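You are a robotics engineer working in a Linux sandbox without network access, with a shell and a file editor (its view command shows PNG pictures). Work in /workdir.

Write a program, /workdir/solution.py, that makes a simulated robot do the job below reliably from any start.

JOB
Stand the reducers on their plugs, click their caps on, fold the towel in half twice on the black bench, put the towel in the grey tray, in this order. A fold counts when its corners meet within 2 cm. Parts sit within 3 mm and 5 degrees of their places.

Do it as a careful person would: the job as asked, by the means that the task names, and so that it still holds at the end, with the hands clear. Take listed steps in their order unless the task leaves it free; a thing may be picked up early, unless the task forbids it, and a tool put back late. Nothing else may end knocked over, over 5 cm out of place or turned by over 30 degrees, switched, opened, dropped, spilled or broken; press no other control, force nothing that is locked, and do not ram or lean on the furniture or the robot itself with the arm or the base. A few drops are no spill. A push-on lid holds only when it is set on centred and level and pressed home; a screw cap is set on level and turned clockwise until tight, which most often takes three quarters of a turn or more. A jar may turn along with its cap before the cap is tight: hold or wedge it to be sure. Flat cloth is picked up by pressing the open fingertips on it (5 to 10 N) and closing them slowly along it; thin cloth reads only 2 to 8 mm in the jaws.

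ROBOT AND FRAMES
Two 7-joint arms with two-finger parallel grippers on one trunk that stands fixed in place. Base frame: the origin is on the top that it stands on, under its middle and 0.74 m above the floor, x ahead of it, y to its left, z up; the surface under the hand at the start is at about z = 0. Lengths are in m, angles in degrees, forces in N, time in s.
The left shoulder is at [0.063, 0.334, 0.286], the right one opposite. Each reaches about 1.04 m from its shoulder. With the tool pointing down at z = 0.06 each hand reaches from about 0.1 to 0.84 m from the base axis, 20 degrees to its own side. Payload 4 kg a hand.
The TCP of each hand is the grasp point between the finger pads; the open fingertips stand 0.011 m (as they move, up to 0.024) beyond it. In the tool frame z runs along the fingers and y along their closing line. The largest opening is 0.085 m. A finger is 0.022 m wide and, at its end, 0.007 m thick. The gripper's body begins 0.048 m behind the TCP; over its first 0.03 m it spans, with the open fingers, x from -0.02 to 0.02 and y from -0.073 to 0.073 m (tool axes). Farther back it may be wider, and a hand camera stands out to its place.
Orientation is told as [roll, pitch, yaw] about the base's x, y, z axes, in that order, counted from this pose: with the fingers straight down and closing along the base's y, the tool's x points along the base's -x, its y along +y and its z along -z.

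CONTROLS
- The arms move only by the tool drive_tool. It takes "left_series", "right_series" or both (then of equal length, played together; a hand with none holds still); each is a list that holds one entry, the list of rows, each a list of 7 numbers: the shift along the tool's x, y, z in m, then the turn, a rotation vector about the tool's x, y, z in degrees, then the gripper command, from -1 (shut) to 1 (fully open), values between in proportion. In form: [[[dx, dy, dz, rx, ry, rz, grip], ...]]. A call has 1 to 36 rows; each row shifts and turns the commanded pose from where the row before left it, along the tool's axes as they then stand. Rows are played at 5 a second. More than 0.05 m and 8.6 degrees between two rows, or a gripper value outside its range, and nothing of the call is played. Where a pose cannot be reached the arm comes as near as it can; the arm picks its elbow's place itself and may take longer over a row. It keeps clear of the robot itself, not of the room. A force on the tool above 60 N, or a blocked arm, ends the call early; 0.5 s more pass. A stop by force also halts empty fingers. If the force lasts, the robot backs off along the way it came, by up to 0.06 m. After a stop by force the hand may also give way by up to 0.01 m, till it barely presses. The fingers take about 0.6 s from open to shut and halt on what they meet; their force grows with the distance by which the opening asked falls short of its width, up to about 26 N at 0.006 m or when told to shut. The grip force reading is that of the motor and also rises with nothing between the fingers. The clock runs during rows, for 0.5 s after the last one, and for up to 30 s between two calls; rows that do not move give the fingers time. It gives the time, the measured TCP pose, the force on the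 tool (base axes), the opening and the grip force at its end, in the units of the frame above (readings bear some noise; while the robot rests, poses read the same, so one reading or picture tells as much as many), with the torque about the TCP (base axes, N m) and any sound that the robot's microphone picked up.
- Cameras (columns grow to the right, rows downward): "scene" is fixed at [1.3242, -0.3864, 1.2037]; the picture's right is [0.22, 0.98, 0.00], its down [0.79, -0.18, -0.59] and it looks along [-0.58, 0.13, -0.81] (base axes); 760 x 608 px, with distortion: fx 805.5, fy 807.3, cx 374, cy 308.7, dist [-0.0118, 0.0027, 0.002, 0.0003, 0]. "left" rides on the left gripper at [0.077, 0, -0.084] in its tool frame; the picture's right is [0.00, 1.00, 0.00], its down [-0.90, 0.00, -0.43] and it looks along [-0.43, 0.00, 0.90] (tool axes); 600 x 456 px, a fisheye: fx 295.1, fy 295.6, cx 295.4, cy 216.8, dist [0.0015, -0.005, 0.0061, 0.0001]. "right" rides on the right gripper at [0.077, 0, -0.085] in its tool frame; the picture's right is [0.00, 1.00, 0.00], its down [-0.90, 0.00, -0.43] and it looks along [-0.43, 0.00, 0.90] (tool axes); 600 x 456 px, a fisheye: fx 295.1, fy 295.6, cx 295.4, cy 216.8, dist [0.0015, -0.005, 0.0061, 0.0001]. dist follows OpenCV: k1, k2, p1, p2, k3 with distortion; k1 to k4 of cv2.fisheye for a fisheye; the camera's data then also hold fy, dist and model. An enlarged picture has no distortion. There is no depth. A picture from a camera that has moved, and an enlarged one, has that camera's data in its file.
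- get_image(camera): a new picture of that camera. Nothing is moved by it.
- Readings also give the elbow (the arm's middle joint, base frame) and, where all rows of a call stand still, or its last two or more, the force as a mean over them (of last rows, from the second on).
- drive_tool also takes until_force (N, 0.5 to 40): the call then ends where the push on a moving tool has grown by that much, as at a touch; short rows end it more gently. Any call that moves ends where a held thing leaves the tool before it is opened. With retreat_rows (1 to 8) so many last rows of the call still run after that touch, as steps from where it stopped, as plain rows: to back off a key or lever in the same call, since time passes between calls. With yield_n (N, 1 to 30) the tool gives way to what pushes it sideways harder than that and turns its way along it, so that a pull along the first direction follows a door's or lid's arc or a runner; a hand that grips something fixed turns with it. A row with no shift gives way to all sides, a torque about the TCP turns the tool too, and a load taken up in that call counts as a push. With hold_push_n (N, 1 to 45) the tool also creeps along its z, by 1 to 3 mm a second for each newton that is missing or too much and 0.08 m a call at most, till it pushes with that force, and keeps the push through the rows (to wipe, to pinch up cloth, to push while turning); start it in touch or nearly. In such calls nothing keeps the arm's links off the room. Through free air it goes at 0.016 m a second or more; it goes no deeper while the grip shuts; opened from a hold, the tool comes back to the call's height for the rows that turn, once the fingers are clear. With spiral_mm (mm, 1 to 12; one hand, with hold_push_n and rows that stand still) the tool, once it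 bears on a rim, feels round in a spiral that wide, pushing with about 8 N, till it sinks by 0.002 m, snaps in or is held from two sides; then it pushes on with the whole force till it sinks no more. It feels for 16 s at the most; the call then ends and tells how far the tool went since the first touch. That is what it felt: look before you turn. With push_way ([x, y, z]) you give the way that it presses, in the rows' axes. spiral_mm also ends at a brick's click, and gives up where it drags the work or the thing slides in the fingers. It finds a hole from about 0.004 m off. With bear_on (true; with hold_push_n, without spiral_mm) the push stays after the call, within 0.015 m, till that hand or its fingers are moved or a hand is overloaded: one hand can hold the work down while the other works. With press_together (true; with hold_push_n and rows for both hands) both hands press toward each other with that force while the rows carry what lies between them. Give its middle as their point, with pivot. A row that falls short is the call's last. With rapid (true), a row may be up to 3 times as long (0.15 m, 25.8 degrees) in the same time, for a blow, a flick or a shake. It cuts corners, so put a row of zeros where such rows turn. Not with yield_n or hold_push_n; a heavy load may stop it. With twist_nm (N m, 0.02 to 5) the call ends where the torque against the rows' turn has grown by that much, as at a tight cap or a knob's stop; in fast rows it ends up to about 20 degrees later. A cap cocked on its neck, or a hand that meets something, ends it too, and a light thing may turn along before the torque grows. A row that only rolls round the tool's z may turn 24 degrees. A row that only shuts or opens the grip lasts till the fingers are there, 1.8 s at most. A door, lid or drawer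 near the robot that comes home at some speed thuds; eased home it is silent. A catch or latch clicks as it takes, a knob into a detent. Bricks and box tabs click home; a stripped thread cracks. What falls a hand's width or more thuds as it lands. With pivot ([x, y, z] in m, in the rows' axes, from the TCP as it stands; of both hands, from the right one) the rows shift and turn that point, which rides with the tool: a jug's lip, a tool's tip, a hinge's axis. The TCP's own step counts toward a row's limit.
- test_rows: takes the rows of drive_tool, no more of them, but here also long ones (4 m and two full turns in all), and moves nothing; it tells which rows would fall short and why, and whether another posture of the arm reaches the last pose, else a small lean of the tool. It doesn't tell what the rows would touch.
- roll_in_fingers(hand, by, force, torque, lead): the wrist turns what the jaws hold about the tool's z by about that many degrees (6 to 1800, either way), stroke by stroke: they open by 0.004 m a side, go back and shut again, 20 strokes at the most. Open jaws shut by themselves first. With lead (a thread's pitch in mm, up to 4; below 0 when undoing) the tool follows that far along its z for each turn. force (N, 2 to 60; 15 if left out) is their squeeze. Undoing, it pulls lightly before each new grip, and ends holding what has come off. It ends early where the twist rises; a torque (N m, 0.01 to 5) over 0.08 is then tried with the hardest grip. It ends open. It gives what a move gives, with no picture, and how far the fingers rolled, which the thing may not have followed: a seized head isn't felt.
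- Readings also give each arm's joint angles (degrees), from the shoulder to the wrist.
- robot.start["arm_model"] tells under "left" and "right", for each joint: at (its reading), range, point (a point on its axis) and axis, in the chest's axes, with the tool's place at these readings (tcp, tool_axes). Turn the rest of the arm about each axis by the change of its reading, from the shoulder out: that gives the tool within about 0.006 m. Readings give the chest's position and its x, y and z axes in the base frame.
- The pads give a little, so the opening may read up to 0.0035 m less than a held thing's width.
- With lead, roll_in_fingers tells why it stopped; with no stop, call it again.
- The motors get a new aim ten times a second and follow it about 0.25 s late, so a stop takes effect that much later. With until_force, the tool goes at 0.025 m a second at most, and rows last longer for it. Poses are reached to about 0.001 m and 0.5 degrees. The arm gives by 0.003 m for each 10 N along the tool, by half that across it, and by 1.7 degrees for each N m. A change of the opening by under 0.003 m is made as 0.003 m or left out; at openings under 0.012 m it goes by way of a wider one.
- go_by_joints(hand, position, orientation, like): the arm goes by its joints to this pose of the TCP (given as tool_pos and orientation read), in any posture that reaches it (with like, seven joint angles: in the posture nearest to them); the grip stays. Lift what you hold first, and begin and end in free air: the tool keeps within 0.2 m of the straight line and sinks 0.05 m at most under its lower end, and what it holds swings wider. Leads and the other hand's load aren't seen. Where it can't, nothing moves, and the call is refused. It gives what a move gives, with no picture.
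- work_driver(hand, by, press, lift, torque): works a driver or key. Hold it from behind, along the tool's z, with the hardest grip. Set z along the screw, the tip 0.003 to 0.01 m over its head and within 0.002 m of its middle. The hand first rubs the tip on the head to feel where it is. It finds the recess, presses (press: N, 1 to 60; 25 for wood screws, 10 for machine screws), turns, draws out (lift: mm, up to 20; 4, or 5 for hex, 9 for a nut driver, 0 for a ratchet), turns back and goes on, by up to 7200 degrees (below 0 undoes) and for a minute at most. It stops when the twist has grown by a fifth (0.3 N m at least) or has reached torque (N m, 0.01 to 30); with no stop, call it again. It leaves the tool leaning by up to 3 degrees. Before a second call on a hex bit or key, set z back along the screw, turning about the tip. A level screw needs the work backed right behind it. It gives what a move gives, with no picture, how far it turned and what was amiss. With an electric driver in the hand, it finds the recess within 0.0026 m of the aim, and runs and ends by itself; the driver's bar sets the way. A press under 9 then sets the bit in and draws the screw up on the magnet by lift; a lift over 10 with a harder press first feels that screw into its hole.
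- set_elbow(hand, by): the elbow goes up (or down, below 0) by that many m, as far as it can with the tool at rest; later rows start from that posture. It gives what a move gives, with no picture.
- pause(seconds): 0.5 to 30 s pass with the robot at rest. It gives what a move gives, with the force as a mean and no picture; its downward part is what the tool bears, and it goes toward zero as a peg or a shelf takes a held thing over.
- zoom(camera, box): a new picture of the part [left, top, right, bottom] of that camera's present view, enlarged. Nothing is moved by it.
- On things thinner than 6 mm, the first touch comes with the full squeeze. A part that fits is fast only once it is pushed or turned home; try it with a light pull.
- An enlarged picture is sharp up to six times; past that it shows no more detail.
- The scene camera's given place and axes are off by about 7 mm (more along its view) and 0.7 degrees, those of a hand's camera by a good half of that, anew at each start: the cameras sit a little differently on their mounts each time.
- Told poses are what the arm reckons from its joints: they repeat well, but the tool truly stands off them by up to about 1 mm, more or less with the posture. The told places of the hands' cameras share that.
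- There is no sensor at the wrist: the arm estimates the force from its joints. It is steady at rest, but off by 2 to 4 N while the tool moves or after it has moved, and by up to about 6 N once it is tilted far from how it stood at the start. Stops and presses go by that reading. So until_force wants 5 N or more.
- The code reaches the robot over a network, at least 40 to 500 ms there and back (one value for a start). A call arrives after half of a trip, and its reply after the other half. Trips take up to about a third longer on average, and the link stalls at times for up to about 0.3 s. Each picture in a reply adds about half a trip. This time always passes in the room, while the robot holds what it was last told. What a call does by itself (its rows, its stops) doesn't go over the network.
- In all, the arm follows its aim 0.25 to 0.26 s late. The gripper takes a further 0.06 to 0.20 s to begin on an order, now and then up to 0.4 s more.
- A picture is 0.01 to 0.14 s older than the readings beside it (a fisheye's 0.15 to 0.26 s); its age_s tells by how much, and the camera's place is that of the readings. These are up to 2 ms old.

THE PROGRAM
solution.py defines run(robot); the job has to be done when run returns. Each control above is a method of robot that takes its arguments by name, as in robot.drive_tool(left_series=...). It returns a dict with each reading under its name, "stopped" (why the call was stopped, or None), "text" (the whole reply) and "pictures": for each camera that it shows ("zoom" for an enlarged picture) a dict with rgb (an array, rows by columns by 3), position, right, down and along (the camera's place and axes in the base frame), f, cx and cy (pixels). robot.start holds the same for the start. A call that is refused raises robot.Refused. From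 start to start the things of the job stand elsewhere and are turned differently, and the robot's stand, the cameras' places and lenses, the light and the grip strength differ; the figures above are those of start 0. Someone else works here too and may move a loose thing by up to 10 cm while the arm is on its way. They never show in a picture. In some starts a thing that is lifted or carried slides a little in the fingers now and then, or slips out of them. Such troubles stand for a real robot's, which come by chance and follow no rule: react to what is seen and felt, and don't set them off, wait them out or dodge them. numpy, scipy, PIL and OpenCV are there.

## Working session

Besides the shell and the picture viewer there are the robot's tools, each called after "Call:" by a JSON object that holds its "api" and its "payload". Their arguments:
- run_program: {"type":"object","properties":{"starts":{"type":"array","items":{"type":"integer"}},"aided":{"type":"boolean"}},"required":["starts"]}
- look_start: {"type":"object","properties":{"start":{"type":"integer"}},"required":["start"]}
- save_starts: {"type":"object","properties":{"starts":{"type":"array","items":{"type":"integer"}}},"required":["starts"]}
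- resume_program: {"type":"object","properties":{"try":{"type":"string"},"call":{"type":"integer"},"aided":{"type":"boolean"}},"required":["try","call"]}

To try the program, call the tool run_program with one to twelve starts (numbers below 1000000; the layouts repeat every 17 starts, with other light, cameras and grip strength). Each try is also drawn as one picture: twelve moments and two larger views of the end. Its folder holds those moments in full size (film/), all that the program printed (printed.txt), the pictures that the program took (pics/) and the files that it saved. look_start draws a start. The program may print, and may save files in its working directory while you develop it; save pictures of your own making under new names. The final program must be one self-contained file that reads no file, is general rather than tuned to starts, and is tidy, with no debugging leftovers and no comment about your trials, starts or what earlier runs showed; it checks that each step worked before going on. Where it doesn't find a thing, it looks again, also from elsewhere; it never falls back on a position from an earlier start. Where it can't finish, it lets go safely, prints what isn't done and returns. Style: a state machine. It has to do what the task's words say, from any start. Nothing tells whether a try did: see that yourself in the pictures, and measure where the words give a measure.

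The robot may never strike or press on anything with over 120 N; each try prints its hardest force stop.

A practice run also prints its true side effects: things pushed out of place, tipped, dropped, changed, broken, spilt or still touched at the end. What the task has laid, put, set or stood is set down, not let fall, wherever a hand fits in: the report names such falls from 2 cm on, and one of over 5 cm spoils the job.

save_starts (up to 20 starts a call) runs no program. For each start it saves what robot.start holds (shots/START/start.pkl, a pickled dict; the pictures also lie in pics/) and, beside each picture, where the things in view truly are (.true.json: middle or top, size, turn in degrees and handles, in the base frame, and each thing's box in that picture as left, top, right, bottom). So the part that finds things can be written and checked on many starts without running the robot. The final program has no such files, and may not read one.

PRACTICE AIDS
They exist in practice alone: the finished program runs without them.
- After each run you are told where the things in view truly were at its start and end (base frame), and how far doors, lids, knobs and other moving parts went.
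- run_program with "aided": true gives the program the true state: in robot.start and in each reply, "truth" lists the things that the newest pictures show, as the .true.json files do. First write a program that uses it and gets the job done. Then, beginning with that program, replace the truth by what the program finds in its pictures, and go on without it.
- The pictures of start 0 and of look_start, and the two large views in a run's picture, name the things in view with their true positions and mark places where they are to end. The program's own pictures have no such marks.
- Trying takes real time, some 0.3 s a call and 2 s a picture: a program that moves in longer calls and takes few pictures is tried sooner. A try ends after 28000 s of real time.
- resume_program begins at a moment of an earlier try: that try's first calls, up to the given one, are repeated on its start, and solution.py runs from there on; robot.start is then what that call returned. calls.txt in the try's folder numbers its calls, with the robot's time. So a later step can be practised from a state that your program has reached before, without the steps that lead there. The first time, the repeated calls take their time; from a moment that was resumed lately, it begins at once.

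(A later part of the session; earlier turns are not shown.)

```bash
cd /workdir; ls dev dev/src; wc dev/src/*; cat dev/build.sh
```

```text
dev:
base.py
build.sh
cam0.py
crop.py
e1.py
e10.py
e11.py
e12.py
e13.py
e14.py
e15.py
e16.py
e17.py
e18.py
e19.py
e2.py
e20.py
e21.py
e22.py
e23.py
e24.py
e25.py
e26.py
e3.py
e4.py
e5.py
e6.py
e7.py
e8.py
e9.py
exp_fit.py
geo_fit.py
h0.py
h1.py
hx.py
last.sh
lib.py
show.py
src
summ.py
t_find.py
t_green.py
t_lay.py
t_map.py
t_out.py
t_stow.py
t_tray.py
tile.py
x.pkl
x1.py
x10.py
x2.py
x3.py
x4.py
x5.py
x6.py
x7.py
x7lib.py
x8.py
x9.py
xl.py

dev/src:
00_head.py
05_dbg.py
10_view.py
20_things.py
22_bench.py
25_cloth.py
30_body.py
40_fit.py
50_towel.py
60_fold.py
80_job.py
   117    402   3194 dev/src/00_head.py
    35    280   2059 dev/src/05_dbg.py
   218   1347  10710 dev/src/10_view.py
   266   1502  12387 dev/src/20_things.py
    54    353   2907 dev/src/22_bench.py
    93    598   5206 dev/src/25_cloth.py
   322   2231  18979 dev/src/30_body.py
   300   1695  15915 dev/src/40_fit.py
   261   1692  14632 dev/src/50_towel.py
   310   2026  17880 dev/src/60_fold.py
   220    756   8398 dev/src/80_job.py
  2196  12882 112267 total
#!/bin/bash
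cd /workdir; cat dev/src/[0-8]*.py "$@" > solution.py; python3 -c "import ast;ast.parse(open('solution.py').read())"
```

```bash
cd /workdir; cat dev/src/50_towel.py
```

```text
# ---------------------------------------------------------------- working the towel

SIDES = {"left": 1.0, "right": -1.0}
BACK_TO_BACK = {"left": 180.0, "right": 0.0}
CLOSE = 0.2
BITE = 0.033
HELD_WIDTH = 0.0004


@dataclass
class Pinch:
    """Where the fingertips gather cloth, the direction in which they close, and their opening before and after.

    The hand drifts by so much along that direction while they close.
    """
    place: np.ndarray
    closing: float
    opening: float = 0.044
    gathered: float = 0.013
    level: float = 0.002
    force: float = 6.0
    drift: float = 0.0
    rise: float = 0.005

    @classmethod
    def at_tip(cls, tip):
        """One finger stays put on the cloth while the other sweeps the tip against it."""
        thick = tip.flaw > 1.5
        return cls(tip.place + (BITE - 0.022) * tip.inward, bearing(tip.inward), gathered=0.012 * thick, level=0.006, drift=0.022 - 0.006 * thick)

    @property
    def end(self):
        return self.place + self.drift * heading(self.closing)


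@dataclass
class Drape:
    """Cloth between two hands: their gap, and its corners once it is laid, ahead of and beside their middle."""
    gap: float
    corners: np.ndarray
    to_fold: bool = False

    @classmethod
    def of(cls, gap, hang, lead, front, back, to_fold=False):
        return cls(gap, np.array([[-hang, -back / 2], [lead, -front / 2], [lead, front / 2], [-hang, back / 2]]), to_fold)

    @property
    def hang(self):
        return -self.corners[0, 0]


def border(corners, count=6):
    """Points along the sides of a polygon, and its middle."""
    return np.concatenate([*np.linspace(corners, np.roll(corners, -1, 0), count, endpoint=False), [corners.mean(0)]])


def fold_pinches(corners, insets=(0.011, 0.011), **how):
    """The pinches at the middles of a rectangle's long sides, by which it is lifted to fold it."""
    corners = long_side_first(corners)
    middles = (corners[[0, 2]] + corners[[1, 3]]) / 2
    line = unit(middles[1] - middles[0])
    return [Pinch(middles[0] + insets[0] * line, bearing(line) + 90, **how), Pinch(middles[1] - insets[1] * line, bearing(line) + 90, **how)]


class Cloth:
    """Takes, carries and lays cloth with one hand or two."""

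    def __init__(self, body, room):
        self.body, self.room = body, room
        self.hands = []
        self.turns = {}
        between = np.arange(*sorted(in_frame(room.brink, thing)[0] for thing in (room.plate, room.tray)), 0.015)
        places = on_bench(room.brink, grid(between, np.arange(0.015, 0.5, 0.015)).reshape(-1, 2))
        self.places = places[room.clearance(places) > 0.01]
        widest = between[room.clearance(on_bench(room.brink, grid(between, [0.26])[:, 0])).argmax()]
        self.home = np.r_[on_bench(room.brink, [widest, 0.13]), wrap(room.brink[2])]

    # ------------------------------------------------------------ planning

    def pinch_poses(self, hand, pinch, other, yaws=None):
        """The easiest pose for the pinch at each yaw, by default with the camera to either side, and its strain."""
        middle = self.body.middle_yaw(hand, pinch.place)
        options = grid(yaws or middle + (pinch.closing - 90 - middle) % 180 + [-180, 0], np.arange(-36.0, 37.0, 4.0))
        heights = pinch.level + 0.011 * np.sin(np.radians(np.abs(options[..., 1])))
        poses = np.concatenate([at_height(np.broadcast_to(pinch.place, options.shape), heights), options, 0 * options[..., :1]], -1)
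        poses = advanced(poses, -tip_reach(pinch.opening))
        strains = self.room.strain(hand, poses, pinch.opening, other=other) + np.abs(options[..., 1]) / 4
        return [(row[strain.argmin()], strain.min()) for row, strain in zip(poses, strains)]

    def pair_options(self, pinches):
        """The ways to make two pinches at once, the easiest first: strain, and for each hand its pinch and pose."""
        room, found = self.room, []
        for shared in (dict(zip(HANDS, pinches)), dict(zip(HANDS, pinches[::-1]))):
            line = shared["left"].place - shared["right"].place
            angle, width = self.pair_angle(line), shared["left"].opening
            choices = [self.pinch_poses(hand, shared[hand], room.park_pose(fellow(hand)), [angle + BACK_TO_BACK[hand]] if norm(line) < CLOSE else None)
                       for hand in HANDS]
            for (left, left_strain), (right, right_strain) in itertools.product(*choices):
                poses = {"left": left, "right": right}
                gap = room.gaps("left", np.array([left, shifted(left, [0, 0, 0.06])]), width, other=right)[0].min()
                crowded = max(min(room.gaps("left", left, width, other=room.park_pose("right"))[0], 0.02) - gap, 0.0)
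                strain = left_strain + right_strain + 400 * crowded + 100 * (gap < 0) + ((angle - self.home[2]) / 70) ** 4
                for hand in HANDS:
                    strain += ((poses[hand][3] + self.home[2] - angle - self.body.middle_yaw(hand, self.home)) / 150) ** 8
                found.append((strain, shared, poses))
        return sorted(found, key=lambda option: option[0])

    def rough_strain(self, left, right):
        """A quick guess at the strain of pinching at these places."""
        strain, angle = 0.0, self.pair_angle(left - right)
        for hand, places in zip(HANDS, (left, right)):
            wound = (angle + BACK_TO_BACK[hand] - self.body.middle_yaw(hand, places)) * (norm(left - right) < CLOSE)
            strain += np.abs(self.body.tilt(hand, at_height(places, 0.05))) / 4 + (wound / 145) ** 8 + 100 * (np.abs(wound) > 190)
        return strain + ((angle - self.home[2]) / 70) ** 4

    def pair_angle(self, line):
        """The direction of a line from the right hand to the left, within half a turn of the bench's edge."""
        return self.home[2] + wrap(bearing(line) - self.home[2])

    def turns_of(self, poses):
        """Each hand's yaw against the line between the hands."""
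        tips = {hand: advanced(poses[hand], tip_reach(0.0)) for hand in HANDS}
        return {hand: poses[hand][3] - self.pair_angle(tips["left"] - tips["right"]) for hand in HANDS}

    def pair_tips(self, spans, hand):
        """A hand's fingertips for spans, which are [x, y, z, angle, gap] of the line between the two hands."""
        return at_height(spans[..., :2] + SIDES[hand] * spans[..., 4:] / 2 * heading(spans[..., 3]), spans[..., 2])

    def pair_poses(self, spans, turns):
        return {hand: self.body.holding_poses(hand, self.pair_tips(spans, hand), spans[..., 3] + turns[hand]) for hand in HANDS}

    def lay_spans(self, ends, sense, drape, drag):
        """The spans of lays that end at these [x, y, way]; sense is 1 where the left hand is to the right of the way."""
        hang = drape.hang
        steps = np.array([(hang + drag + 0.02, hang + 0.03), (hang + drag - 0.03, hang - 0.02), (0.02 + drag / 2, 0.03), (0.0, 0.008)])
        spans = np.zeros((len(ends), len(steps), 5))
        spans[..., :2] = on_bench(ends[:, None], steps[:, :1] * [-1, 0])
        spans[..., 2], spans[..., 3], spans[..., 4] = steps[:, 1], ends[:, 2:] - 90 * sense, drape.gap
        return spans

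    def edge_spans(self, ends, drape):
        """The spans of lays that draw the hanging cloth in over the bench's front edge."""
        spans = self.lay_spans(ends, 1, drape, 0.0)
        spans[:, :2, :2] = on_bench(ends, (in_frame(self.room.brink, ends)[:, 1:] + 0.04) * [-1, 0])[:, None]
        spans[:, 1:3, 2] = 0.012
        return spans

    def plan_lay(self, drape, turns, senses, drag=0.04, over_edge=False):
        """The strain, the end [x, y, way] and the spans of the easiest lay."""
        body, room = self.body, self.room
        rim = border(drape.corners)
        swept = np.linspace(drape.corners[0], drape.corners[3], 6) - [drag + 0.02, 0]
        pinches = fold_pinches(drape.corners) if drape.to_fold else []
        found = []
        for sense, turn in itertools.product(senses, [0.0] if over_edge else np.arange(-90.0, 91.0, 7.5)):
            ends = np.c_[self.places, np.full(len(self.places), self.home[2] + turn + 90 * sense)]
            clear = room.clearance(on_bench(ends[:, None], rim)).min(1)
            roomy = np.argsort(norm(ends[:, :2] - self.home[:2]) - 20 * np.minimum(clear, 0.04))[:200]
            ends, clear = ends[roomy], clear[roomy]
            spans = self.edge_spans(ends, drape) if over_edge else self.lay_spans(ends, sense, drape, drag)
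            behind = room.clearance(on_bench(ends[:, None], swept), overhang=0.03).min(1)
            cost = 60 * np.maximum(0.05 - clear, 0) + 400 * np.maximum(0.015 - clear, 0) + 150 * np.maximum(0.01 - behind, 0) * (not over_edge)
            cost += 3 * norm(ends[:, :2] - self.home[:2]) + (turn / 80) ** 2
            for hand in HANDS:
                tips = self.pair_tips(spans, hand)
                wound = np.abs(spans[..., 3] + turns[hand] - body.middle_yaw(hand, tips)).max(1)
                balls, radii, _ = room.balls(hand, body.holding_poses(hand, tips[:, -1], spans[:, -1, 3] + turns[hand]), 0.03)
                crowded = np.maximum(0.03 - (room.to_leaflet(balls) - radii).min(1), 0)
                cost += (np.abs(body.tilt(hand, tips)).max(1) / 25) ** 3 + (wound / 140) ** 8 + 400 * crowded
            if pinches:
                first, second = (on_bench(ends, pinch.place) for pinch in pinches)
                cost += np.minimum(self.rough_strain(first, second), self.rough_strain(second, first)) / 2
            found.append((cost.min(), ends[cost.argmin()], spans[cost.argmin()]))
        best = None
        for cost, end, spans in sorted(found, key=lambda lay: lay[0])[:10]:
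            if best and best[0] < cost:
                break
            poses = self.pair_poses(np.r_[spans, spans[1:3].mean(0, keepdims=True)], turns)
            for hand in HANDS:
                gap, slack = room.gaps(hand, poses[hand], 0.03, other=poses[fellow(hand)])
                cost += 400 * max(0.015 - gap.min(), 0) + 100 * (min(gap.min(), slack.min()) < 0)
            if pinches:
                cost += self.pair_options(fold_pinches(on_bench(end, drape.corners)))[0][0] / 2
            if best is None or cost < best[0]:
                best = cost, end, spans
        return best

    # ------------------------------------------------------------ doing

    def held_by(self):
        return [hand for hand in self.hands if self.body.width(hand) > HELD_WIDTH]

    def check_hold(self):
        if self.held_by() != self.hands:
            raise Trouble("the towel has slipped out of the fingers")

    def hover(self, pinches, poses):
        for hand in sorted(poses, reverse=True):
            self.room.travel(hand, shifted(poses[hand], [0, 0, 0.07]), 0.13, pinches[hand].opening)

    def pinch(self, pinches, poses):
        """Gather cloth under the fingertips, squeeze it and lift it a little; returns the hands that have it."""
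        body, force = self.body, min(pinches[hand].force for hand in poses)
        body.move({hand: shifted(pose, [0, 0, 0.018]) for hand, pose in poses.items()}, speed=0.15)
        body.move(poses, speed=0.06)
        body.stay(poses, 4, hold_push_n=force)
        dbg('  pressed', *[x for h in poses for x in (h[0], body.pose(h), body.force(h))])
        body.move({hand: shifted(body.pose(hand), pinches[hand].end - pinches[hand].place) for hand in poses},
                  openings={hand: pinches[hand].gathered for hand in poses}, least=max(5, int(max(pinches[hand].opening for hand in poses) / 0.009)), hold_push_n=force, rest=0)
        if any(pinches[hand].gathered for hand in poses):
            body.move({hand: shifted(body.pose(hand), [0, 0, pinches[hand].rise]) for hand in poses}, rest=0)
            body.grip({hand: 0.0 for hand in poses}, rest=0)
        body.move({hand: shifted(body.pose(hand), [0, 0, 0.012]) for hand in poses}, speed=0.1, rest=0)
        got = [hand for hand in poses if body.width(hand) > HELD_WIDTH]
        dbg('  pinched', got, [body.width(h) * 1e3 for h in poses])
        self.hands = [hand for hand in HANDS if hand in self.hands + got]
        if len(self.hands) == 2:
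            self.turns = self.turns_of({hand: body.pose(hand) for hand in HANDS})
        return got

    def span(self):
        left, right = (self.body.tips(hand) for hand in HANDS)
        return np.r_[(left + right) / 2, self.pair_angle(left - right), norm((left - right)[:2])]

    def carry(self, spans, speed=0.12, **options):
        """Take the line between the two hands through these spans."""
        track = [self.span()]
        for span in np.atleast_2d(spans):
            step = span - track[-1]
            length = norm(step[:3]) + abs(np.radians(step[3]) * span[4] / 2) + abs(step[4]) / 2
            track += list(np.linspace(track[-1], span, 1 + max(1, int(np.ceil(length / (0.2 * speed)))))[1:])
        stopped = self.body.move(self.pair_poses(np.array(track[1:]), self.turns), speed=1.5 * speed, **options)
        dbg('  carried', self.span(), 'miss', (self.span() - track[-1]) * [1e3, 1e3, 1e3, 1, 1e3], [self.body.width(h) * 1e3 for h in HANDS], stopped)
        self.check_hold()
        return stopped

    def draw(self, hand, tips, yaws, speed=0.12):
        """Take one hand's fingertips through these points, at these yaws."""
        track = [np.r_[self.body.tips(hand), self.body.pose(hand)[3]]]
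        for goal in np.c_[tips, yaws]:
            length = max(norm(goal[:3] - track[-1][:3]) / (0.2 * speed), abs(goal[3] - track[-1][3]) / 7, 1)
            track += list(np.linspace(track[-1], goal, 1 + int(np.ceil(length)))[1:])
        track = np.array(track[1:])
        stopped = self.body.move({hand: self.body.holding_poses(hand, track[:, :3], track[:, 3])}, speed=1.5 * speed)
        dbg('  drawn', self.body.pose(hand), 'miss', (self.body.tips(hand) - track[-1, :3]) * 1e3, self.body.width(hand) * 1e3, stopped)
        self.check_hold()

    def lay(self, spans, speed):
        """Lift the cloth until it hangs, take it to the first of these spans, and lay it along the others."""
        span = self.span()
        self.carry([np.r_[span[:2], 0.8 * spans[0, 2], span[3], spans[0, 4]], spans[0]], speed=0.14, rest=4)
        dbg_cloth(self.body, 'hang')
        self.carry(spans[1:], speed=speed)
        dbg_cloth(self.body, 'laid')

    def release(self, hands, opening=0.03):
        body, self.hands = self.body, [hand for hand in self.hands if hand not in hands]
        body.grip({hand: opening for hand in hands})
        body.move({hand: [shifted(body.pose(hand), [0, 0, rise]) for rise in (0.03, 0.1)] for hand in hands}, speed=0.14, rest=0)
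```

```bash
cd /workdir; cat dev/src/60_fold.py
```

```text
SHAPES = (np.array([0.393, 0.2935]), np.array([0.294, 0.196]), np.array([0.198, 0.151]))


class Folder:
    """Spreads the towel, folds it and draws it into the tray."""

    def __init__(self, body, room):
        self.body, self.room = body, room
        self.cloth = Cloth(body, room)
        self.outline = None
        self.expected = on_bench(self.cloth.home, 0.12 * SQUARE + [0.0, 0.14])
        self.folds = 0
        self.laid_by = np.zeros((0, 2))

    # ------------------------------------------------------------ seeing it

    def look(self, hand, spare):
        """The towel's outline, seen from above where it is expected, with so much to spare."""
        places = self.expected + 1.4 * spare * unit(self.expected - self.expected.mean(0))
        return Outline.find(self.room.look_over(hand, places), 0.002 + 0.0015 * self.folds)

    def survey(self):
        """Look at the whole towel, with both hands off it."""
        self.room.park("left")
        for spare in (0.025, 0.04, 0.06, 0.12):
            outline = self.look("right", spare)
            seen = outline or Outline.find(self.body.view("scene"))
            if seen is not None:
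                points = seen.points + 0.05 * seen.hidden[:, None] * unit(seen.points - seen.middle)
                self.expected = points[(points @ ring(12).T).argmax(0)]
            if outline is not None and not outline.hidden.any():
                break
        if outline is None:
            raise Trouble("the towel is nowhere to be seen")
        self.outline = outline
        dbg_cloth(self.body, 'survey')
        dbg_outline(outline)

    def misfit(self):
        """By how much the outline's sides differ from those that the towel should have by now, and how blunt each corner is."""
        corners, stray = self.outline.quadrangle()
        sides = norm(np.roll(corners, -1, 0) - corners) - np.tile(SHAPES[self.folds], 2)
        diagonals = norm(corners[:2] - corners[2:])
        blunt = -self.outline.covers(corners)
        dbg('  shape', self.folds, 'sides', sides * 1e3, 'skew', (diagonals[0] - diagonals[1]) * 1e3, 'stray', stray * 1e3, 'blunt', blunt * 1e3, corners)
        return max(stray, np.abs(sides).max() / 1.5, abs(diagonals[0] - diagonals[1]) / 2), blunt

    def in_tray(self):
        return np.abs(in_frame(self.room.tray, self.outline.points)).max() < TRAY_HALF

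    def check_unmoved(self, hand, pinch):
        """See from the hand that hovers over a pinch that the towel still lies as it did."""
        seen = Outline.find(self.body.view(hand), 0.002 + 0.0015 * self.folds)
        if seen is not None:
            heaped = not self.folds and self.outline.area < 0.8 * SHAPES[0].prod()
            near = seen.points[~seen.hidden & (norm(seen.points - pinch.place) < (0.03 if heaped else 0.2))][::3]
            beyond = np.percentile(-self.outline.covers(near), 75) if len(near) else 0.0
            dbg('  unmoved?', hand, beyond * 1e3, seen.covers(pinch.end)[0] * 1e3, len(near))
            if beyond < (0.02 if heaped else 0.012) and seen.covers(pinch.end)[0] > 0.0:
                return
        raise Trouble("the towel is no longer where it was")

    # ------------------------------------------------------------ taking and laying it

    def take(self, pinches, poses):
        """Make these pinches; a hand that gets no cloth tries again, wider and farther in."""
        body, cloth = self.body, self.cloth
        cloth.hover(pinches, poses)
        for hand in poses:
            self.check_unmoved(hand, pinches[hand])
        for _ in range(3):
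            got = cloth.pinch(pinches, poses)
            for hand in poses:
                dbg_cloth(self.body, 'pinch', hand)
            poses = {hand: pose for hand, pose in poses.items() if hand not in got}
            if not poses:
                return
            for hand in poses:
                pinch = pinches[hand]
                inward = heading(pinch.closing) if pinch.drift else unit(self.outline.middle - pinch.place)
                pinch.opening += 0.008
                pinch.drift += 0.004 * bool(pinch.drift)
                poses[hand] = shifted(poses[hand], 0.003 * inward)
            body.move({hand: shifted(pose, [0, 0, 0.03]) for hand, pose in poses.items()}, openings={hand: pinches[hand].opening for hand in poses})
        raise Trouble("the fingers get no hold of the towel")

    def lay(self, drape, senses, over_edge=False):
        cloth = self.cloth
        cost, end, spans = cloth.plan_lay(drape, cloth.turns, senses, over_edge=over_edge)
        dbg('  lay', cost, end, drape.gap)
        self.expected = on_bench(end, drape.corners)
        self.laid_by = np.array([cloth.pair_tips(spans[-1], hand)[:2] for hand in HANDS])
        cloth.lay(spans, 0.08 if over_edge else 0.1)

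    def put_down(self):
        """Lay whatever the hands still hold of the towel on the bench, and let it go."""
        cloth = self.cloth
        cloth.hands = cloth.held_by()
        for hand in HANDS:
            if hand not in cloth.hands[-1:]:
                cloth.release([hand], 0.05)
                self.room.park(hand)
        for hand in cloth.hands:
            if self.body.tips(hand)[2] > 0.03 or self.room.clearance(self.body.tips(hand)[:2]) < 0.0:
                self.draw_out(hand, 0.012)
            cloth.release([hand], 0.05)

    # ------------------------------------------------------------ spreading it

    def take_tip(self, hands, worth):
        """Pinch the outline's best tip with one of these hands; returns that hand."""
        body, cloth = self.body, self.cloth
        options = []
        for tip, hand in itertools.product(self.outline.tips(), hands):
            other = body.pose(fellow(hand)) if cloth.hands else self.room.park_pose(fellow(hand))
            options += [(strain / 3 - worth(tip, hand, pose), tip, hand, pose)
                        for pose, strain in cloth.pinch_poses(hand, Pinch.at_tip(tip), other) if strain < 100]
        if not options:
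            raise Trouble("no tip of the towel can be reached")
        cost, tip, hand, pose = min(options, key=lambda option: option[0])
        dbg('  tip', hand, tip.place, tip.flaw, cost, pose)
        if not cloth.hands:
            self.room.park(fellow(hand))
        self.take({hand: Pinch.at_tip(tip)}, {hand: pose})
        return hand

    def draw_out(self, hand, height):
        """Let the towel hang from this hand and lay it out lengthwise; the hand ends at this height, still holding it."""
        body, cloth, home = self.body, self.cloth, self.cloth.home
        self.room.park(fellow(hand))
        way = SIDES[hand] * heading(home[2])
        start = home[:2] - way * min((0.13, 0.08, 0.03), key=lambda back: max(body.tilt(hand, at_height(home[:2] - back * way, 0.47)), 40) - back)
        yaws = home[2] + 90.0 + 180.0 * np.arange(-2, 3)
        yaw = yaws[np.abs(yaws - body.middle_yaw(hand, home)).argmin()]
        cloth.draw(hand, [at_height((body.tips(hand)[:2] + start) / 2, 0.3), at_height(start, 0.47)], [yaw, yaw], speed=0.15)
        dbg_cloth(body, 'hung')
        cloth.draw(hand, [at_height(start + (0.4 if height > 0.08 else 0.3) * way, height)], [yaw])
        self.expected = start + 0.1 * way + (SQUARE * [0.17, 0.11]) @ np.array([way, across(way)])

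    def look_while_holding(self, holder):
        self.outline = self.look(fellow(holder), 0.02)
        if self.outline is None:
            raise Trouble("the towel isn't seen")
        dbg_cloth(self.body, 'held')
        dbg_outline(self.outline)

    def take_any_tip(self):
        """Take the heap by a tip that stands out of it; returns the hand that has it."""
        return self.take_tip(HANDS, lambda tip, hand, pose: norm(tip.place - self.outline.middle) / 0.04 - min(tip.flaw, 4.0))

    def take_far_end(self, holder):
        """With the free hand, take the end of the drawn-out towel that is farthest from the other, which is a corner."""
        def worth(tip, hand, pose):
            wound = pose[3] - self.body.middle_yaw(hand, self.cloth.home)
            return norm(tip.place - self.body.tips(holder)[:2]) / 0.015 - min(tip.flaw, 4.0) - (wound / 120) ** 4

        self.look_while_holding(holder)
        self.take_tip([fellow(holder)], worth)

    def lay_by_diagonal(self):
        """Lay the towel down by the two far ends that the hands hold, so that its other corners show."""
        gap = min(self.cloth.span()[4] + 0.04, 0.42)
        self.lay(Drape.of(gap, 0.25, 0.02, gap + 0.05, 0.22), [-1])

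    def edge_doubt(self, first, second):
        """How unlike the ends of one edge these tips are, with the towel to the left of the way from the first to the second."""
        chord = second.place - first.place
        short = SHAPES[0] - norm(chord)
        slants = np.abs(wrap(bearing([first.inward, second.inward]) - bearing(chord) - [45, 135]))
        return np.where(short > 0, short / 0.015, -short / 0.006).min() + np.sum(np.minimum([first.flaw, second.flaw], 3.0) + (slants / 18) ** 2)

    def plan_edge(self, first, second, poses, flip=False):
        """The strain, the drape and the sense of a lay by the edge between these tips, which the hands pinch at these poses."""
        chord = second.place - first.place
        width, length = SHAPES[0][::1 if norm(chord) > 0.33 else -1]
        lead = BITE / np.sqrt(2)
        drape = Drape.of(min(width, norm(chord) + 0.012) - 2 * lead, length - lead - 0.004, lead, width, width, to_fold=True)
        sense = np.sign((poses["right"] - poses["left"])[:2] @ chord) * (-1 if flip else 1)
        return self.cloth.plan_lay(drape, self.cloth.turns_of(poses), [sense])[0], drape, sense

    def take_neighbour(self, holder):
        """With the free hand, take a corner next to the one that the other holds; returns the drape and the sense of their lay."""
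        body, cloth, hand = self.body, self.cloth, fellow(holder)
        self.look_while_holding(holder)
        held, plans = body.tips(holder)[:2], []
        for tip, side in itertools.product(self.outline.tips(), (1, -1)):
            inward = heading(bearing(tip.place - held) + 49 * side)
            ends = (Tip(held - BITE * inward, inward, 0.0), tip)[::side]
            doubt = self.edge_doubt(*ends)
            for pose, strain in cloth.pinch_poses(hand, Pinch.at_tip(tip), body.pose(holder)) if doubt < 4.5 else ():
                if strain < 100:
                    lay, drape, sense = self.plan_edge(*ends, {holder: body.pose(holder), hand: pose})
                    dbg('  neighbour', tip.place, norm(ends[0].place - ends[1].place), 'doubt', doubt, 'strain', strain, 'lay', lay, sense)
                    plans.append((doubt + (strain + lay) / 4, tip, pose, drape, sense))
        if not plans or min(plan[0] for plan in plans) > 24:
            return None
        _, tip, pose, drape, sense = min(plans, key=lambda plan: plan[0])
        self.take({hand: Pinch.at_tip(tip)}, {hand: pose})
        return drape, sense

    def take_edge(self, flip, shun):
        """Take the towel by the best of its edges; returns the drape and the sense of the lay. Tips that it was last laid by count shun against."""
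        edges = [(self.edge_doubt(*ends), ends) for ends in itertools.permutations(self.outline.tips(), 2)]
        edges = [(doubt + shun * sum(np.any(norm(self.laid_by - tip.place) < 0.06) for tip in ends), ends) for doubt, ends in edges if doubt < 6.5]
        best = 24.0, None
        for doubt, ends in sorted(edges, key=lambda edge: edge[0])[:4]:
            for strain, pinches, poses in self.cloth.pair_options([Pinch.at_tip(tip) for tip in ends])[:3]:
                if doubt + strain / 4 < best[0]:
                    lay, drape, sense = self.plan_edge(*ends, poses, flip)
                    dbg('  edge', ends[0].place, ends[1].place, norm(ends[0].place - ends[1].place), 'doubt', doubt, 'strain', strain, 'lay', lay, sense)
                    if doubt + (strain + lay) / 4 < best[0]:
                        best = doubt + (strain + lay) / 4, (pinches, poses, drape, sense)
        if best[1] is None:
            return None
        self.take(*best[1][:2])
        return best[1][2:]

    # ------------------------------------------------------------ folding it

    def smooth(self, which):
        """Stroke these corners of the towel outward, just over the cloth, and press them flat."""
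        body, room, strokes = self.body, self.room, []
        corners, level = self.long_middles(), 0.002 + 0.002 * 2 ** self.folds
        for k in which:
            inward = unit(unit(corners[k - 1] - corners[k]) + unit(corners[(k + 1) % 4] - corners[k]))
            press = Pinch(corners[k] + 0.01 * inward, bearing(inward), opening=0.0, level=level)
            options = [(strain, hand, pose) for hand in HANDS for pose, strain in self.cloth.pinch_poses(hand, press, room.park_pose(fellow(hand)))]
            strain, hand, pose = min(options, key=lambda option: option[0] + 6 * (option[1] == "left"))
            dbg('  stroke', k, hand, strain, pose)
            if strain < 100:
                strokes.append((hand, shifted(pose, 0.055 * inward), pose))
        for hand, start, end in sorted(strokes, key=lambda stroke: stroke[0], reverse=True):
            room.park(fellow(hand))
            room.travel(hand, shifted(start, [0, 0, 0.03]), 0.07, 0.0)
            body.move({hand: [start, end]}, speed=0.06, rest=0)
            body.push_down(hand, 8.0, 4)
            body.lift(hand, 0.04)
        dbg_cloth(body, 'smoothed')

    def long_middles(self):
        """The outline's corners, so ordered that the first side is the long one nearest to the last fold."""
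        corners = self.outline.quadrangle()[0]
        near, far = (norm(corners[k:k + 2].mean(0) - self.laid_by.mean(0)) for k in (0, 2)) if self.folds else (0, 1)
        return np.roll(corners, 2 * int(far < near), 0)

    def fold(self):
        """Lift the towel by the middles of its long sides, so that its halves hang together, and lay it down."""
        cloth, second = self.cloth, self.folds == 1
        corners = self.long_middles()
        pinches = fold_pinches(corners, (0.012, 0.017), opening=0.052, gathered=0.014) if second else fold_pinches(corners)
        length, width = SHAPES[self.folds]
        lead = 0.026 if second else 0.018
        drape = Drape.of(norm(pinches[0].place - pinches[1].place) + (0.0 if second else 0.002), length / 2 - lead, lead, width, width, to_fold=not second)
        plans = []
        for strain, shared, poses in cloth.pair_options(pinches)[:3]:
            if not plans or strain < min(plans)[0]:
                cost, end, spans = cloth.plan_lay(drape, cloth.turns_of(poses), [1] if second else [1, -1], over_edge=second)
                plans.append((strain + cost, np.sign(wrap(end[2] - spans[0, 3])), shared, poses))
        cost, sense, shared, poses = min(plans, key=lambda plan: plan[0])
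        dbg('  fold', [p[0] for p in plans], sense, poses['left'], poses['right'])
        if not second:
            lag = -sense * 0.002 * across(unit(shared["left"].place - shared["right"].place))
            poses = {hand: shifted(pose, lag) for hand, pose in poses.items()}
        self.take(shared, poses)
        self.lay(drape, [sense], over_edge=second)
        cloth.release(HANDS, 0.04 if second else 0.03)
        self.folds += 1

    # ------------------------------------------------------------ putting it away

    def route(self, start, way):
        """[x, y, z, direction] of the grip that draws the folded towel from here to the tray, over its rim and into it."""
        tray = self.room.tray[:2]
        middle = on_bench(start, [-0.063, 0.0])
        shares = np.linspace(0.0, 1.0, 9)
        ways = start[2] + np.minimum(1.4 * shares, 1.0) * wrap(way - start[2])
        places = middle + shares[:, None] * (tray - 0.24 * heading(way) - middle) + 0.063 * heading(ways)
        steps = np.array([(-0.14, 0.05), (-0.05, 0.05), (0.03, 0.035), (0.068, 0.014)])
        return np.r_[np.c_[places, np.full(len(places), 0.015), ways],
                     np.c_[tray + steps[:, :1] * heading(way), steps[:, 1], np.full(len(steps), ways[-1])]]

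    def stow(self):
        """Take the folded towel by its thick edge and draw it into the tray."""
        body, room, cloth = self.body, self.room, self.cloth
        corners = self.long_middles()
        outward = -across(unit(corners[1] - corners[0]))
        start = np.r_[corners[:2].mean(0) - 0.012 * outward, bearing(outward)]
        pinch = Pinch(start[:2], start[2], opening=0.05, gathered=0.018, level=0.005, force=5.0)
        rim = border(Drape.of(0.0, 0.14, 0.012, 0.2, 0.2).corners)
        plans = []
        for hand in HANDS:
            away = room.park_pose(fellow(hand))
            for (pose, strain), way in itertools.product(cloth.pinch_poses(hand, pinch, away), room.tray[2] + np.arange(0, 360, 90)):
                route = self.route(start, way)
                clear = room.clearance(on_bench(route[:9, None, [0, 1, 3]], rim)).min()
                route[:, 3] += pose[3] - start[2]
                poses = body.holding_poses(hand, route[:, :3], route[:, 3])
                cost = strain + room.strain(hand, poses, 0.04, other=away).max() + norm(poses[:, 4:]).max() / 4 + 600 * max(0.02 - clear, 0)
                plans.append((cost + abs(wrap(way - start[2])) / 90, hand, pose, route))
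        cost, hand, pose, route = min(plans, key=lambda plan: plan[0])
        dbg('  stow', sorted(p[0] for p in plans)[:3], hand, pose, route[-1])
        room.park(fellow(hand))
        self.take({hand: pinch}, {hand: pose})
        cloth.draw(hand, route[:9, :3], route[:9, 3], speed=0.08)
        dbg_cloth(body, 'lined')
        cloth.draw(hand, route[9:, :3], route[9:, 3], speed=0.08)
        cloth.release([hand], 0.04)
        self.expected = on_bench(room.tray, TRAY_HALF * SQUARE)
```

```bash
cd /workdir; cat dev/src/80_job.py; cat dev/x7lib.py dev/x9.py dev/xl.py
```

```text
# ---------------------------------------------------------------- the state machine

MOST_TROUBLES = {"survey": 3, "fitting": 8, "measure": 3, "towel": 4}
MOST_LAYS = 8
TOLERANCES = (0.007, 0.014, 0.016)


class Job:
    """Each state is a method that returns the name of the next one."""

    def __init__(self, robot):
        self.robot = robot
        self.body = Body(robot)
        self.room = Room(self.body)
        self.fitter = Fitter(self.body, self.room)
        self.folder = None
        self.stage = "survey"
        self.troubles = dict.fromkeys(MOST_TROUBLES, 0)
        self.seat = self.kind = self.fit_pose = self.holder = None
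        self.lays = self.edge_lays = 0
        self.smoothed = False

    def run(self, state="survey"):
        while state != "done":
            dbg('== %s %.0f (%.0f)' % (state, self.body.reading['time'], dbg_clock()))
            try:
                state = getattr(self, state)()
            except (Trouble, self.robot.Refused) as trouble:
                dbg('TROUBLE', state, trouble, self.body.reading['stopped'], self.body.sounds[-60:])
                self.troubles[self.stage] += 1
                if self.troubles[self.stage] > MOST_TROUBLES[self.stage]:
                    return
                if self.stage == "fitting":
                    state = "regain" if state in ("fit", "click", "regain") else "choose"
                elif self.stage == "towel":
                    state = "put_down"

    # ------------------------------------------------------------ reducers and caps

    def survey(self):
        body, room, fitter = self.body, self.room, self.fitter
        scene, left = (body.view(camera, self.robot.start["pictures"][camera]) for camera in ("scene", "left"))
        room.plate = find_plate(scene)
        room.leaflet, _ = find_leaflet(scene)
        for hand in HANDS:
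            body.elbow_up(hand)
        room.park("left")
        views = fitter.calibrate()
        leaflet, match = find_leaflet(views[0])
        dbg('leaflet', room.leaflet, leaflet, match)
        if match > 3:
            room.leaflet = leaflet
        fitter.note(views[0], room.plate, 0.45)
        patch = on_bench(room.plate, [-0.32, 0.1])
        view = room.look("right", patch, 0.28)
        fitter.note_heap(view)
        fitter.note(view, patch, 0.45)
        for other in (scene, left):
            mount = calibrate_on_parts(other, find_parts(other, Plan(*BENCH_PART, 0.0015)), fitter.loose)
            dbg(other.camera, mount * 1e3 if mount is not None else None)
            if mount is not None:
                body.mounts[other.camera] = mount
        fitter.note(scene.mount(body.mounts["scene"]), room.plate, 0.6)
        room.tray, match = find_tray(scene)
        dbg('tray', room.tray, match)
        dbg(len(fitter.loose), [(p.kind.name, p.place) for p in fitter.loose])
        self.stage = "fitting"
        return "choose"

    def choose(self):
        seats = self.fitter.seats
        self.seat = next((seat for state in (BARE, COVERED, STOOD) for seat in range(len(SEATS)) if seats[seat] == state), None)
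        if self.seat is None:
            return "inspect"
        self.kind = (CAPS if seats[self.seat] else REDUCERS)[SEATS[self.seat][0]]
        return "click" if seats[self.seat] == COVERED else "fetch"

    def fetch(self):
        if not any(part.kind == self.kind for part in self.fitter.loose):
            self.fitter.search(self.kind)
        self.fit_pose = self.fitter.pick(self.kind, self.seat)
        return "fit"

    def fit(self):
        self.fitter.fit(self.seat, self.fit_pose)
        return "choose"

    def click(self):
        self.fitter.click(self.seat)
        return "choose"

    def regain(self):
        fitter = self.fitter
        if fitter.holding():
            fitter.put_aside()
        fitter.held = None
        place = self.body.place("right")[:2]
        fitter.note(self.room.look("right", place, 0.2), place)
        fitter.read_seats(self.room.look("right", self.room.plate[:2], 0.16))
        return "choose"

    def inspect(self):
        self.fitter.read_seats(self.room.look("right", self.room.plate[:2], 0.16))
        if min(self.fitter.seats) < CLICKED:
            raise Trouble("a part is no longer on its seat")
        self.fitter.heap, self.fitter.loose = [], []
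        self.fitter.update_room()
        self.stage = "measure"
        return "measure"

    # ------------------------------------------------------------ the towel

    def measure(self):
        """Measure the bench's front edge and the tray, which bound the room for the towel."""
        room, again = self.room, self.troubles["measure"]
        brink, fit = find_brink(room.look("right", on_bench(room.plate, [-0.32 + 0.08 * again, 0.22]), 0.26, 30 * again), room.plate)
        dbg('brink', brink, fit)
        if fit < 0.5:
            raise Trouble("the bench's edge isn't seen")
        room.brink = brink
        self.measure_tray()
        dbg('STATE', repr(dict(brink=room.brink.tolist(), plate=room.plate.tolist(), leaflet=room.leaflet.tolist(), tray=room.tray.tolist(), mounts={k: v.round(5).tolist() for k, v in self.body.mounts.items()})))
        self.folder = Folder(self.body, room)
        self.stage = "towel"
        return "study"

    def measure_tray(self):
        room = self.room
        room.park("left")
        for height, turn in ((0.24, 0.0), (0.3, 45.0), (0.38, -45.0)):
            tray, fit = find_tray(room.look("right", room.tray[:2], height, turn))
            dbg('tray', tray, fit)
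            if fit > 0.4:
                room.tray = tray
                return
            room.tray = find_tray(self.body.view("scene"))[0]
        raise Trouble("the tray isn't seen")

    def study(self):
        """See how the towel lies; that tells what has to be done with it next."""
        folder = self.folder
        folder.survey()
        misfit, blunt = folder.misfit()
        if folder.folds and misfit > TOLERANCES[folder.folds]:
            folder.folds = self.edge_lays = 0
            misfit, blunt = folder.misfit()
        if folder.folds == 2:
            return "finish" if folder.in_tray() else "stow"
        if folder.folds == 1:
            return "fold"
        patience = 0.001 * max(self.edge_lays - 1, 0)
        if misfit < TOLERANCES[0] + patience and self.smoothed and blunt.max() < 0.011 + patience:
            return "fold"
        if misfit < 2 * TOLERANCES[0] + patience and blunt.max() < 0.04 and not self.smoothed:
            return "smooth"
        self.lays += 1
        if self.lays > MOST_LAYS:
            return "finish"
        return "lay_by_edge" if self.edge_lays < 2 or folder.outline.area > 0.6 * SHAPES[0].prod() else "take_heap"

    def lay_by_edge(self):
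        turn = self.edge_lays % 4
        plan = self.folder.take_edge(flip=turn == 2, shun=(1.0, 1.0, 0.0, 5.0)[turn])
        return self.spread(*plan) if plan else "take_heap"

    def take_heap(self):
        self.holder = self.folder.take_any_tip()
        return "lay_by_diagonal"

    def lay_by_diagonal(self):
        folder = self.folder
        self.edge_lays = 0
        folder.draw_out(self.holder, 0.09)
        folder.take_far_end(self.holder)
        folder.lay_by_diagonal()
        folder.cloth.release([self.holder])
        self.holder = fellow(self.holder)
        return "lay_by_neighbour"

    def lay_by_neighbour(self):
        plan = self.folder.take_neighbour(self.holder)
        self.lays += not plan
        return self.spread(*plan) if plan else "lay_by_diagonal" if self.lays <= MOST_LAYS else "put_down"

    def spread(self, drape, sense):
        self.folder.lay(drape, [sense])
        self.folder.cloth.release(HANDS)
        self.edge_lays += 1
        self.smoothed = False
        return "study"

    def smooth(self):
        self.folder.smooth(range(4))
        self.smoothed = True
        return "study"

    def fold(self):
        self.folder.fold()
        return "study"

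    def stow(self):
        self.measure_tray()
        self.folder.stow()
        return "study"

    def put_down(self):
        self.folder.put_down()
        return "study"

    def finish(self):
        if self.folder.folds == 2:
            self.folder.smooth([2, 3]); self.folder.survey(); self.folder.misfit()
        self.room.park("right")
        return "done"


def run(robot):
    Job(robot).run()

def edge_lay(x, drape, a0, a1, depth, along=0.0):
    cloth, room = x.cloth, x.room
    home = cloth.home[2]
    end = on_bench(room.brink, [in_frame(room.brink, cloth.home)[0] + along, depth])
    beyond = 0.04 + drape.gap / 2 * abs(np.sin(np.radians(a0)))
    mean = (a0 + a1) / 2
    out = end - heading(home + 90 + mean) * (depth + beyond) / np.cos(np.radians(mean))
    spans = np.array([[*out, drape.hang + 0.03, home + a0, drape.gap], [*out, 0.012, home + a0, drape.gap],
                      [*(end - 0.02 * heading(home + 90 + a1)), 0.012, home + a1, drape.gap], [*end, 0.008, home + a1, drape.gap]])
    x.f.expected = on_bench(np.r_[end, home + 90 + a1], drape.corners)
    x.f.laid_by = np.array([cloth.pair_tips(spans[-1], hand)[:2] for hand in HANDS])
    cloth.lay(spans, 0.08)

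def fold1(x, a0, a1, depth, along):
    f, cloth = x.f, x.cloth
    pinches = fold_pinches(f.long_middles())
    length, width = SHAPES[0]; lead = 0.018
    drape = Drape.of(norm(pinches[0].place - pinches[1].place) + 0.002, length / 2 - lead, lead, width, width)
    strain, shared, poses = cloth.pair_options(pinches)[0]
    f.take(shared, poses)
    edge_lay(x, drape, a0, a1, depth, along)
    cloth.release(HANDS, 0.03)
    f.folds = 1

def fold2(x, a0, a1, insets):
    f, cloth = x.f, x.cloth
    pinches = fold_pinches(f.long_middles(), insets, opening=0.052, gathered=0.014, force=FORCE)
    length, width = SHAPES[1]; lead = 0.026
    drape = Drape.of(norm(pinches[0].place - pinches[1].place), length / 2 - lead, lead, width, width)
    strain, shared, poses = cloth.pair_options(pinches)[0]
    dbg('fold2', strain, poses['left'], poses['right'])
    f.take(shared, poses)
    edge_lay(x, drape, a0, a1, 0.17)
    cloth.release(HANDS, 0.04)
    f.folds = 2

def run(robot):
    x = X(robot); f = x.f; cloth = x.cloth
    f.folds = 1; f.laid_by = np.array([[0.42, -0.14]]); f.expected = np.array([0.45, -0.06]) + 0.17 * SQUARE
    f.survey(); f.misfit()
    pinches = fold_pinches(f.long_middles(), (0.010, 0.020), opening=OPENING, gathered=GATHERED, force=FORCE, rise=RISE)
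    drape = Drape.of(norm(pinches[0].place - pinches[1].place) - SLACK, 0.147 - 0.026, 0.026, 0.196, 0.196)
    strain, shared, poses = cloth.pair_options(pinches)[0]
    f.take(shared, poses)
    edge_lay(x, drape, -8, -8, 0.17)
    cloth.release(HANDS, 0.04); f.folds = 2
    f.survey(); f.misfit()
OPENING, GATHERED, SLACK, FORCE, RISE = 0.081, 0.028, 0.002, 8.0, 0.011

class X:
    def __init__(self, robot):
        self.robot = robot
        self.job = dev_setup(robot); self.body, self.room = self.job.body, self.job.room
        self.f = Folder(self.body, self.room); self.cloth = self.f.cloth
    def corners(self):
        r = self.robot.get_image(camera='scene')
        return np.array([x for x in r['truth'] if x['name'] == 'towel'][0]['own_corners'])
    def state(self, what, hands=HANDS):
        b = self.body
        dbg(what, *[x for h in hands for x in (h[0], b.tips(h), b.force(h), b.width(h) * 1e3)], b.reading['stopped'])
    def shots(self, what, hands=HANDS):
        self.state(what, hands)
        for h in hands[1:]: self.robot.get_image(camera=h)
        dbg_cloth(self.body, what, hands[0])
    def bis(self, c, k): return unit(unit(c[k - 1, :2] - c[k, :2]) + unit(c[(k + 1) % 4, :2] - c[k, :2]))
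    def pose(self, hand, place, closing, opening, level=0.002, other=None):
        p = Pinch(np.array(place[:2]), closing, opening, level=level)
        return min(self.cloth.pinch_poses(hand, p, self.room.park_pose(fellow(hand)) if other is None else other), key=lambda o: o[1])[0]
    def down(self, poses, opening, force=6.0, **k):
        b = self.body
        for h in poses: self.room.travel(h, shifted(poses[h], [0, 0, 0.045]), 0.07, opening)
        b.move(poses, speed=0.08)
        b.stay(poses, 4, hold_push_n=force, **k)
    def up(self, hands, by=0.05):
        self.body.move({h: shifted(self.body.pose(h), [0, 0, by]) for h in hands}, speed=0.1)
    def slide(self, moves, force, speed=0.04):
        self.body.move({h: shifted(self.body.pose(h), v) for h, v in moves.items()}, speed=speed, hold_push_n=force, rest=0)
    def tip_pinch(self, h, place, inward, outer, opening, keep, gathered=0.0, rise=0.0, force=6.0):
        b = self.body
        P = {h: self.pose(h, place[:2] + (outer + opening / 2) * inward, bearing(inward), opening)}
        self.down(P, opening, force)
        b.move({h: shifted(b.pose(h), keep * (opening - gathered) / 2 * inward)}, openings={h: gathered}, least=5, hold_push_n=force, rest=0)
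        if gathered:
            b.move({h: shifted(b.pose(h), [0, 0, rise])}, rest=0)
            b.grip({h: 0.0}, rest=0)
        self.up([h], 0.05)
```

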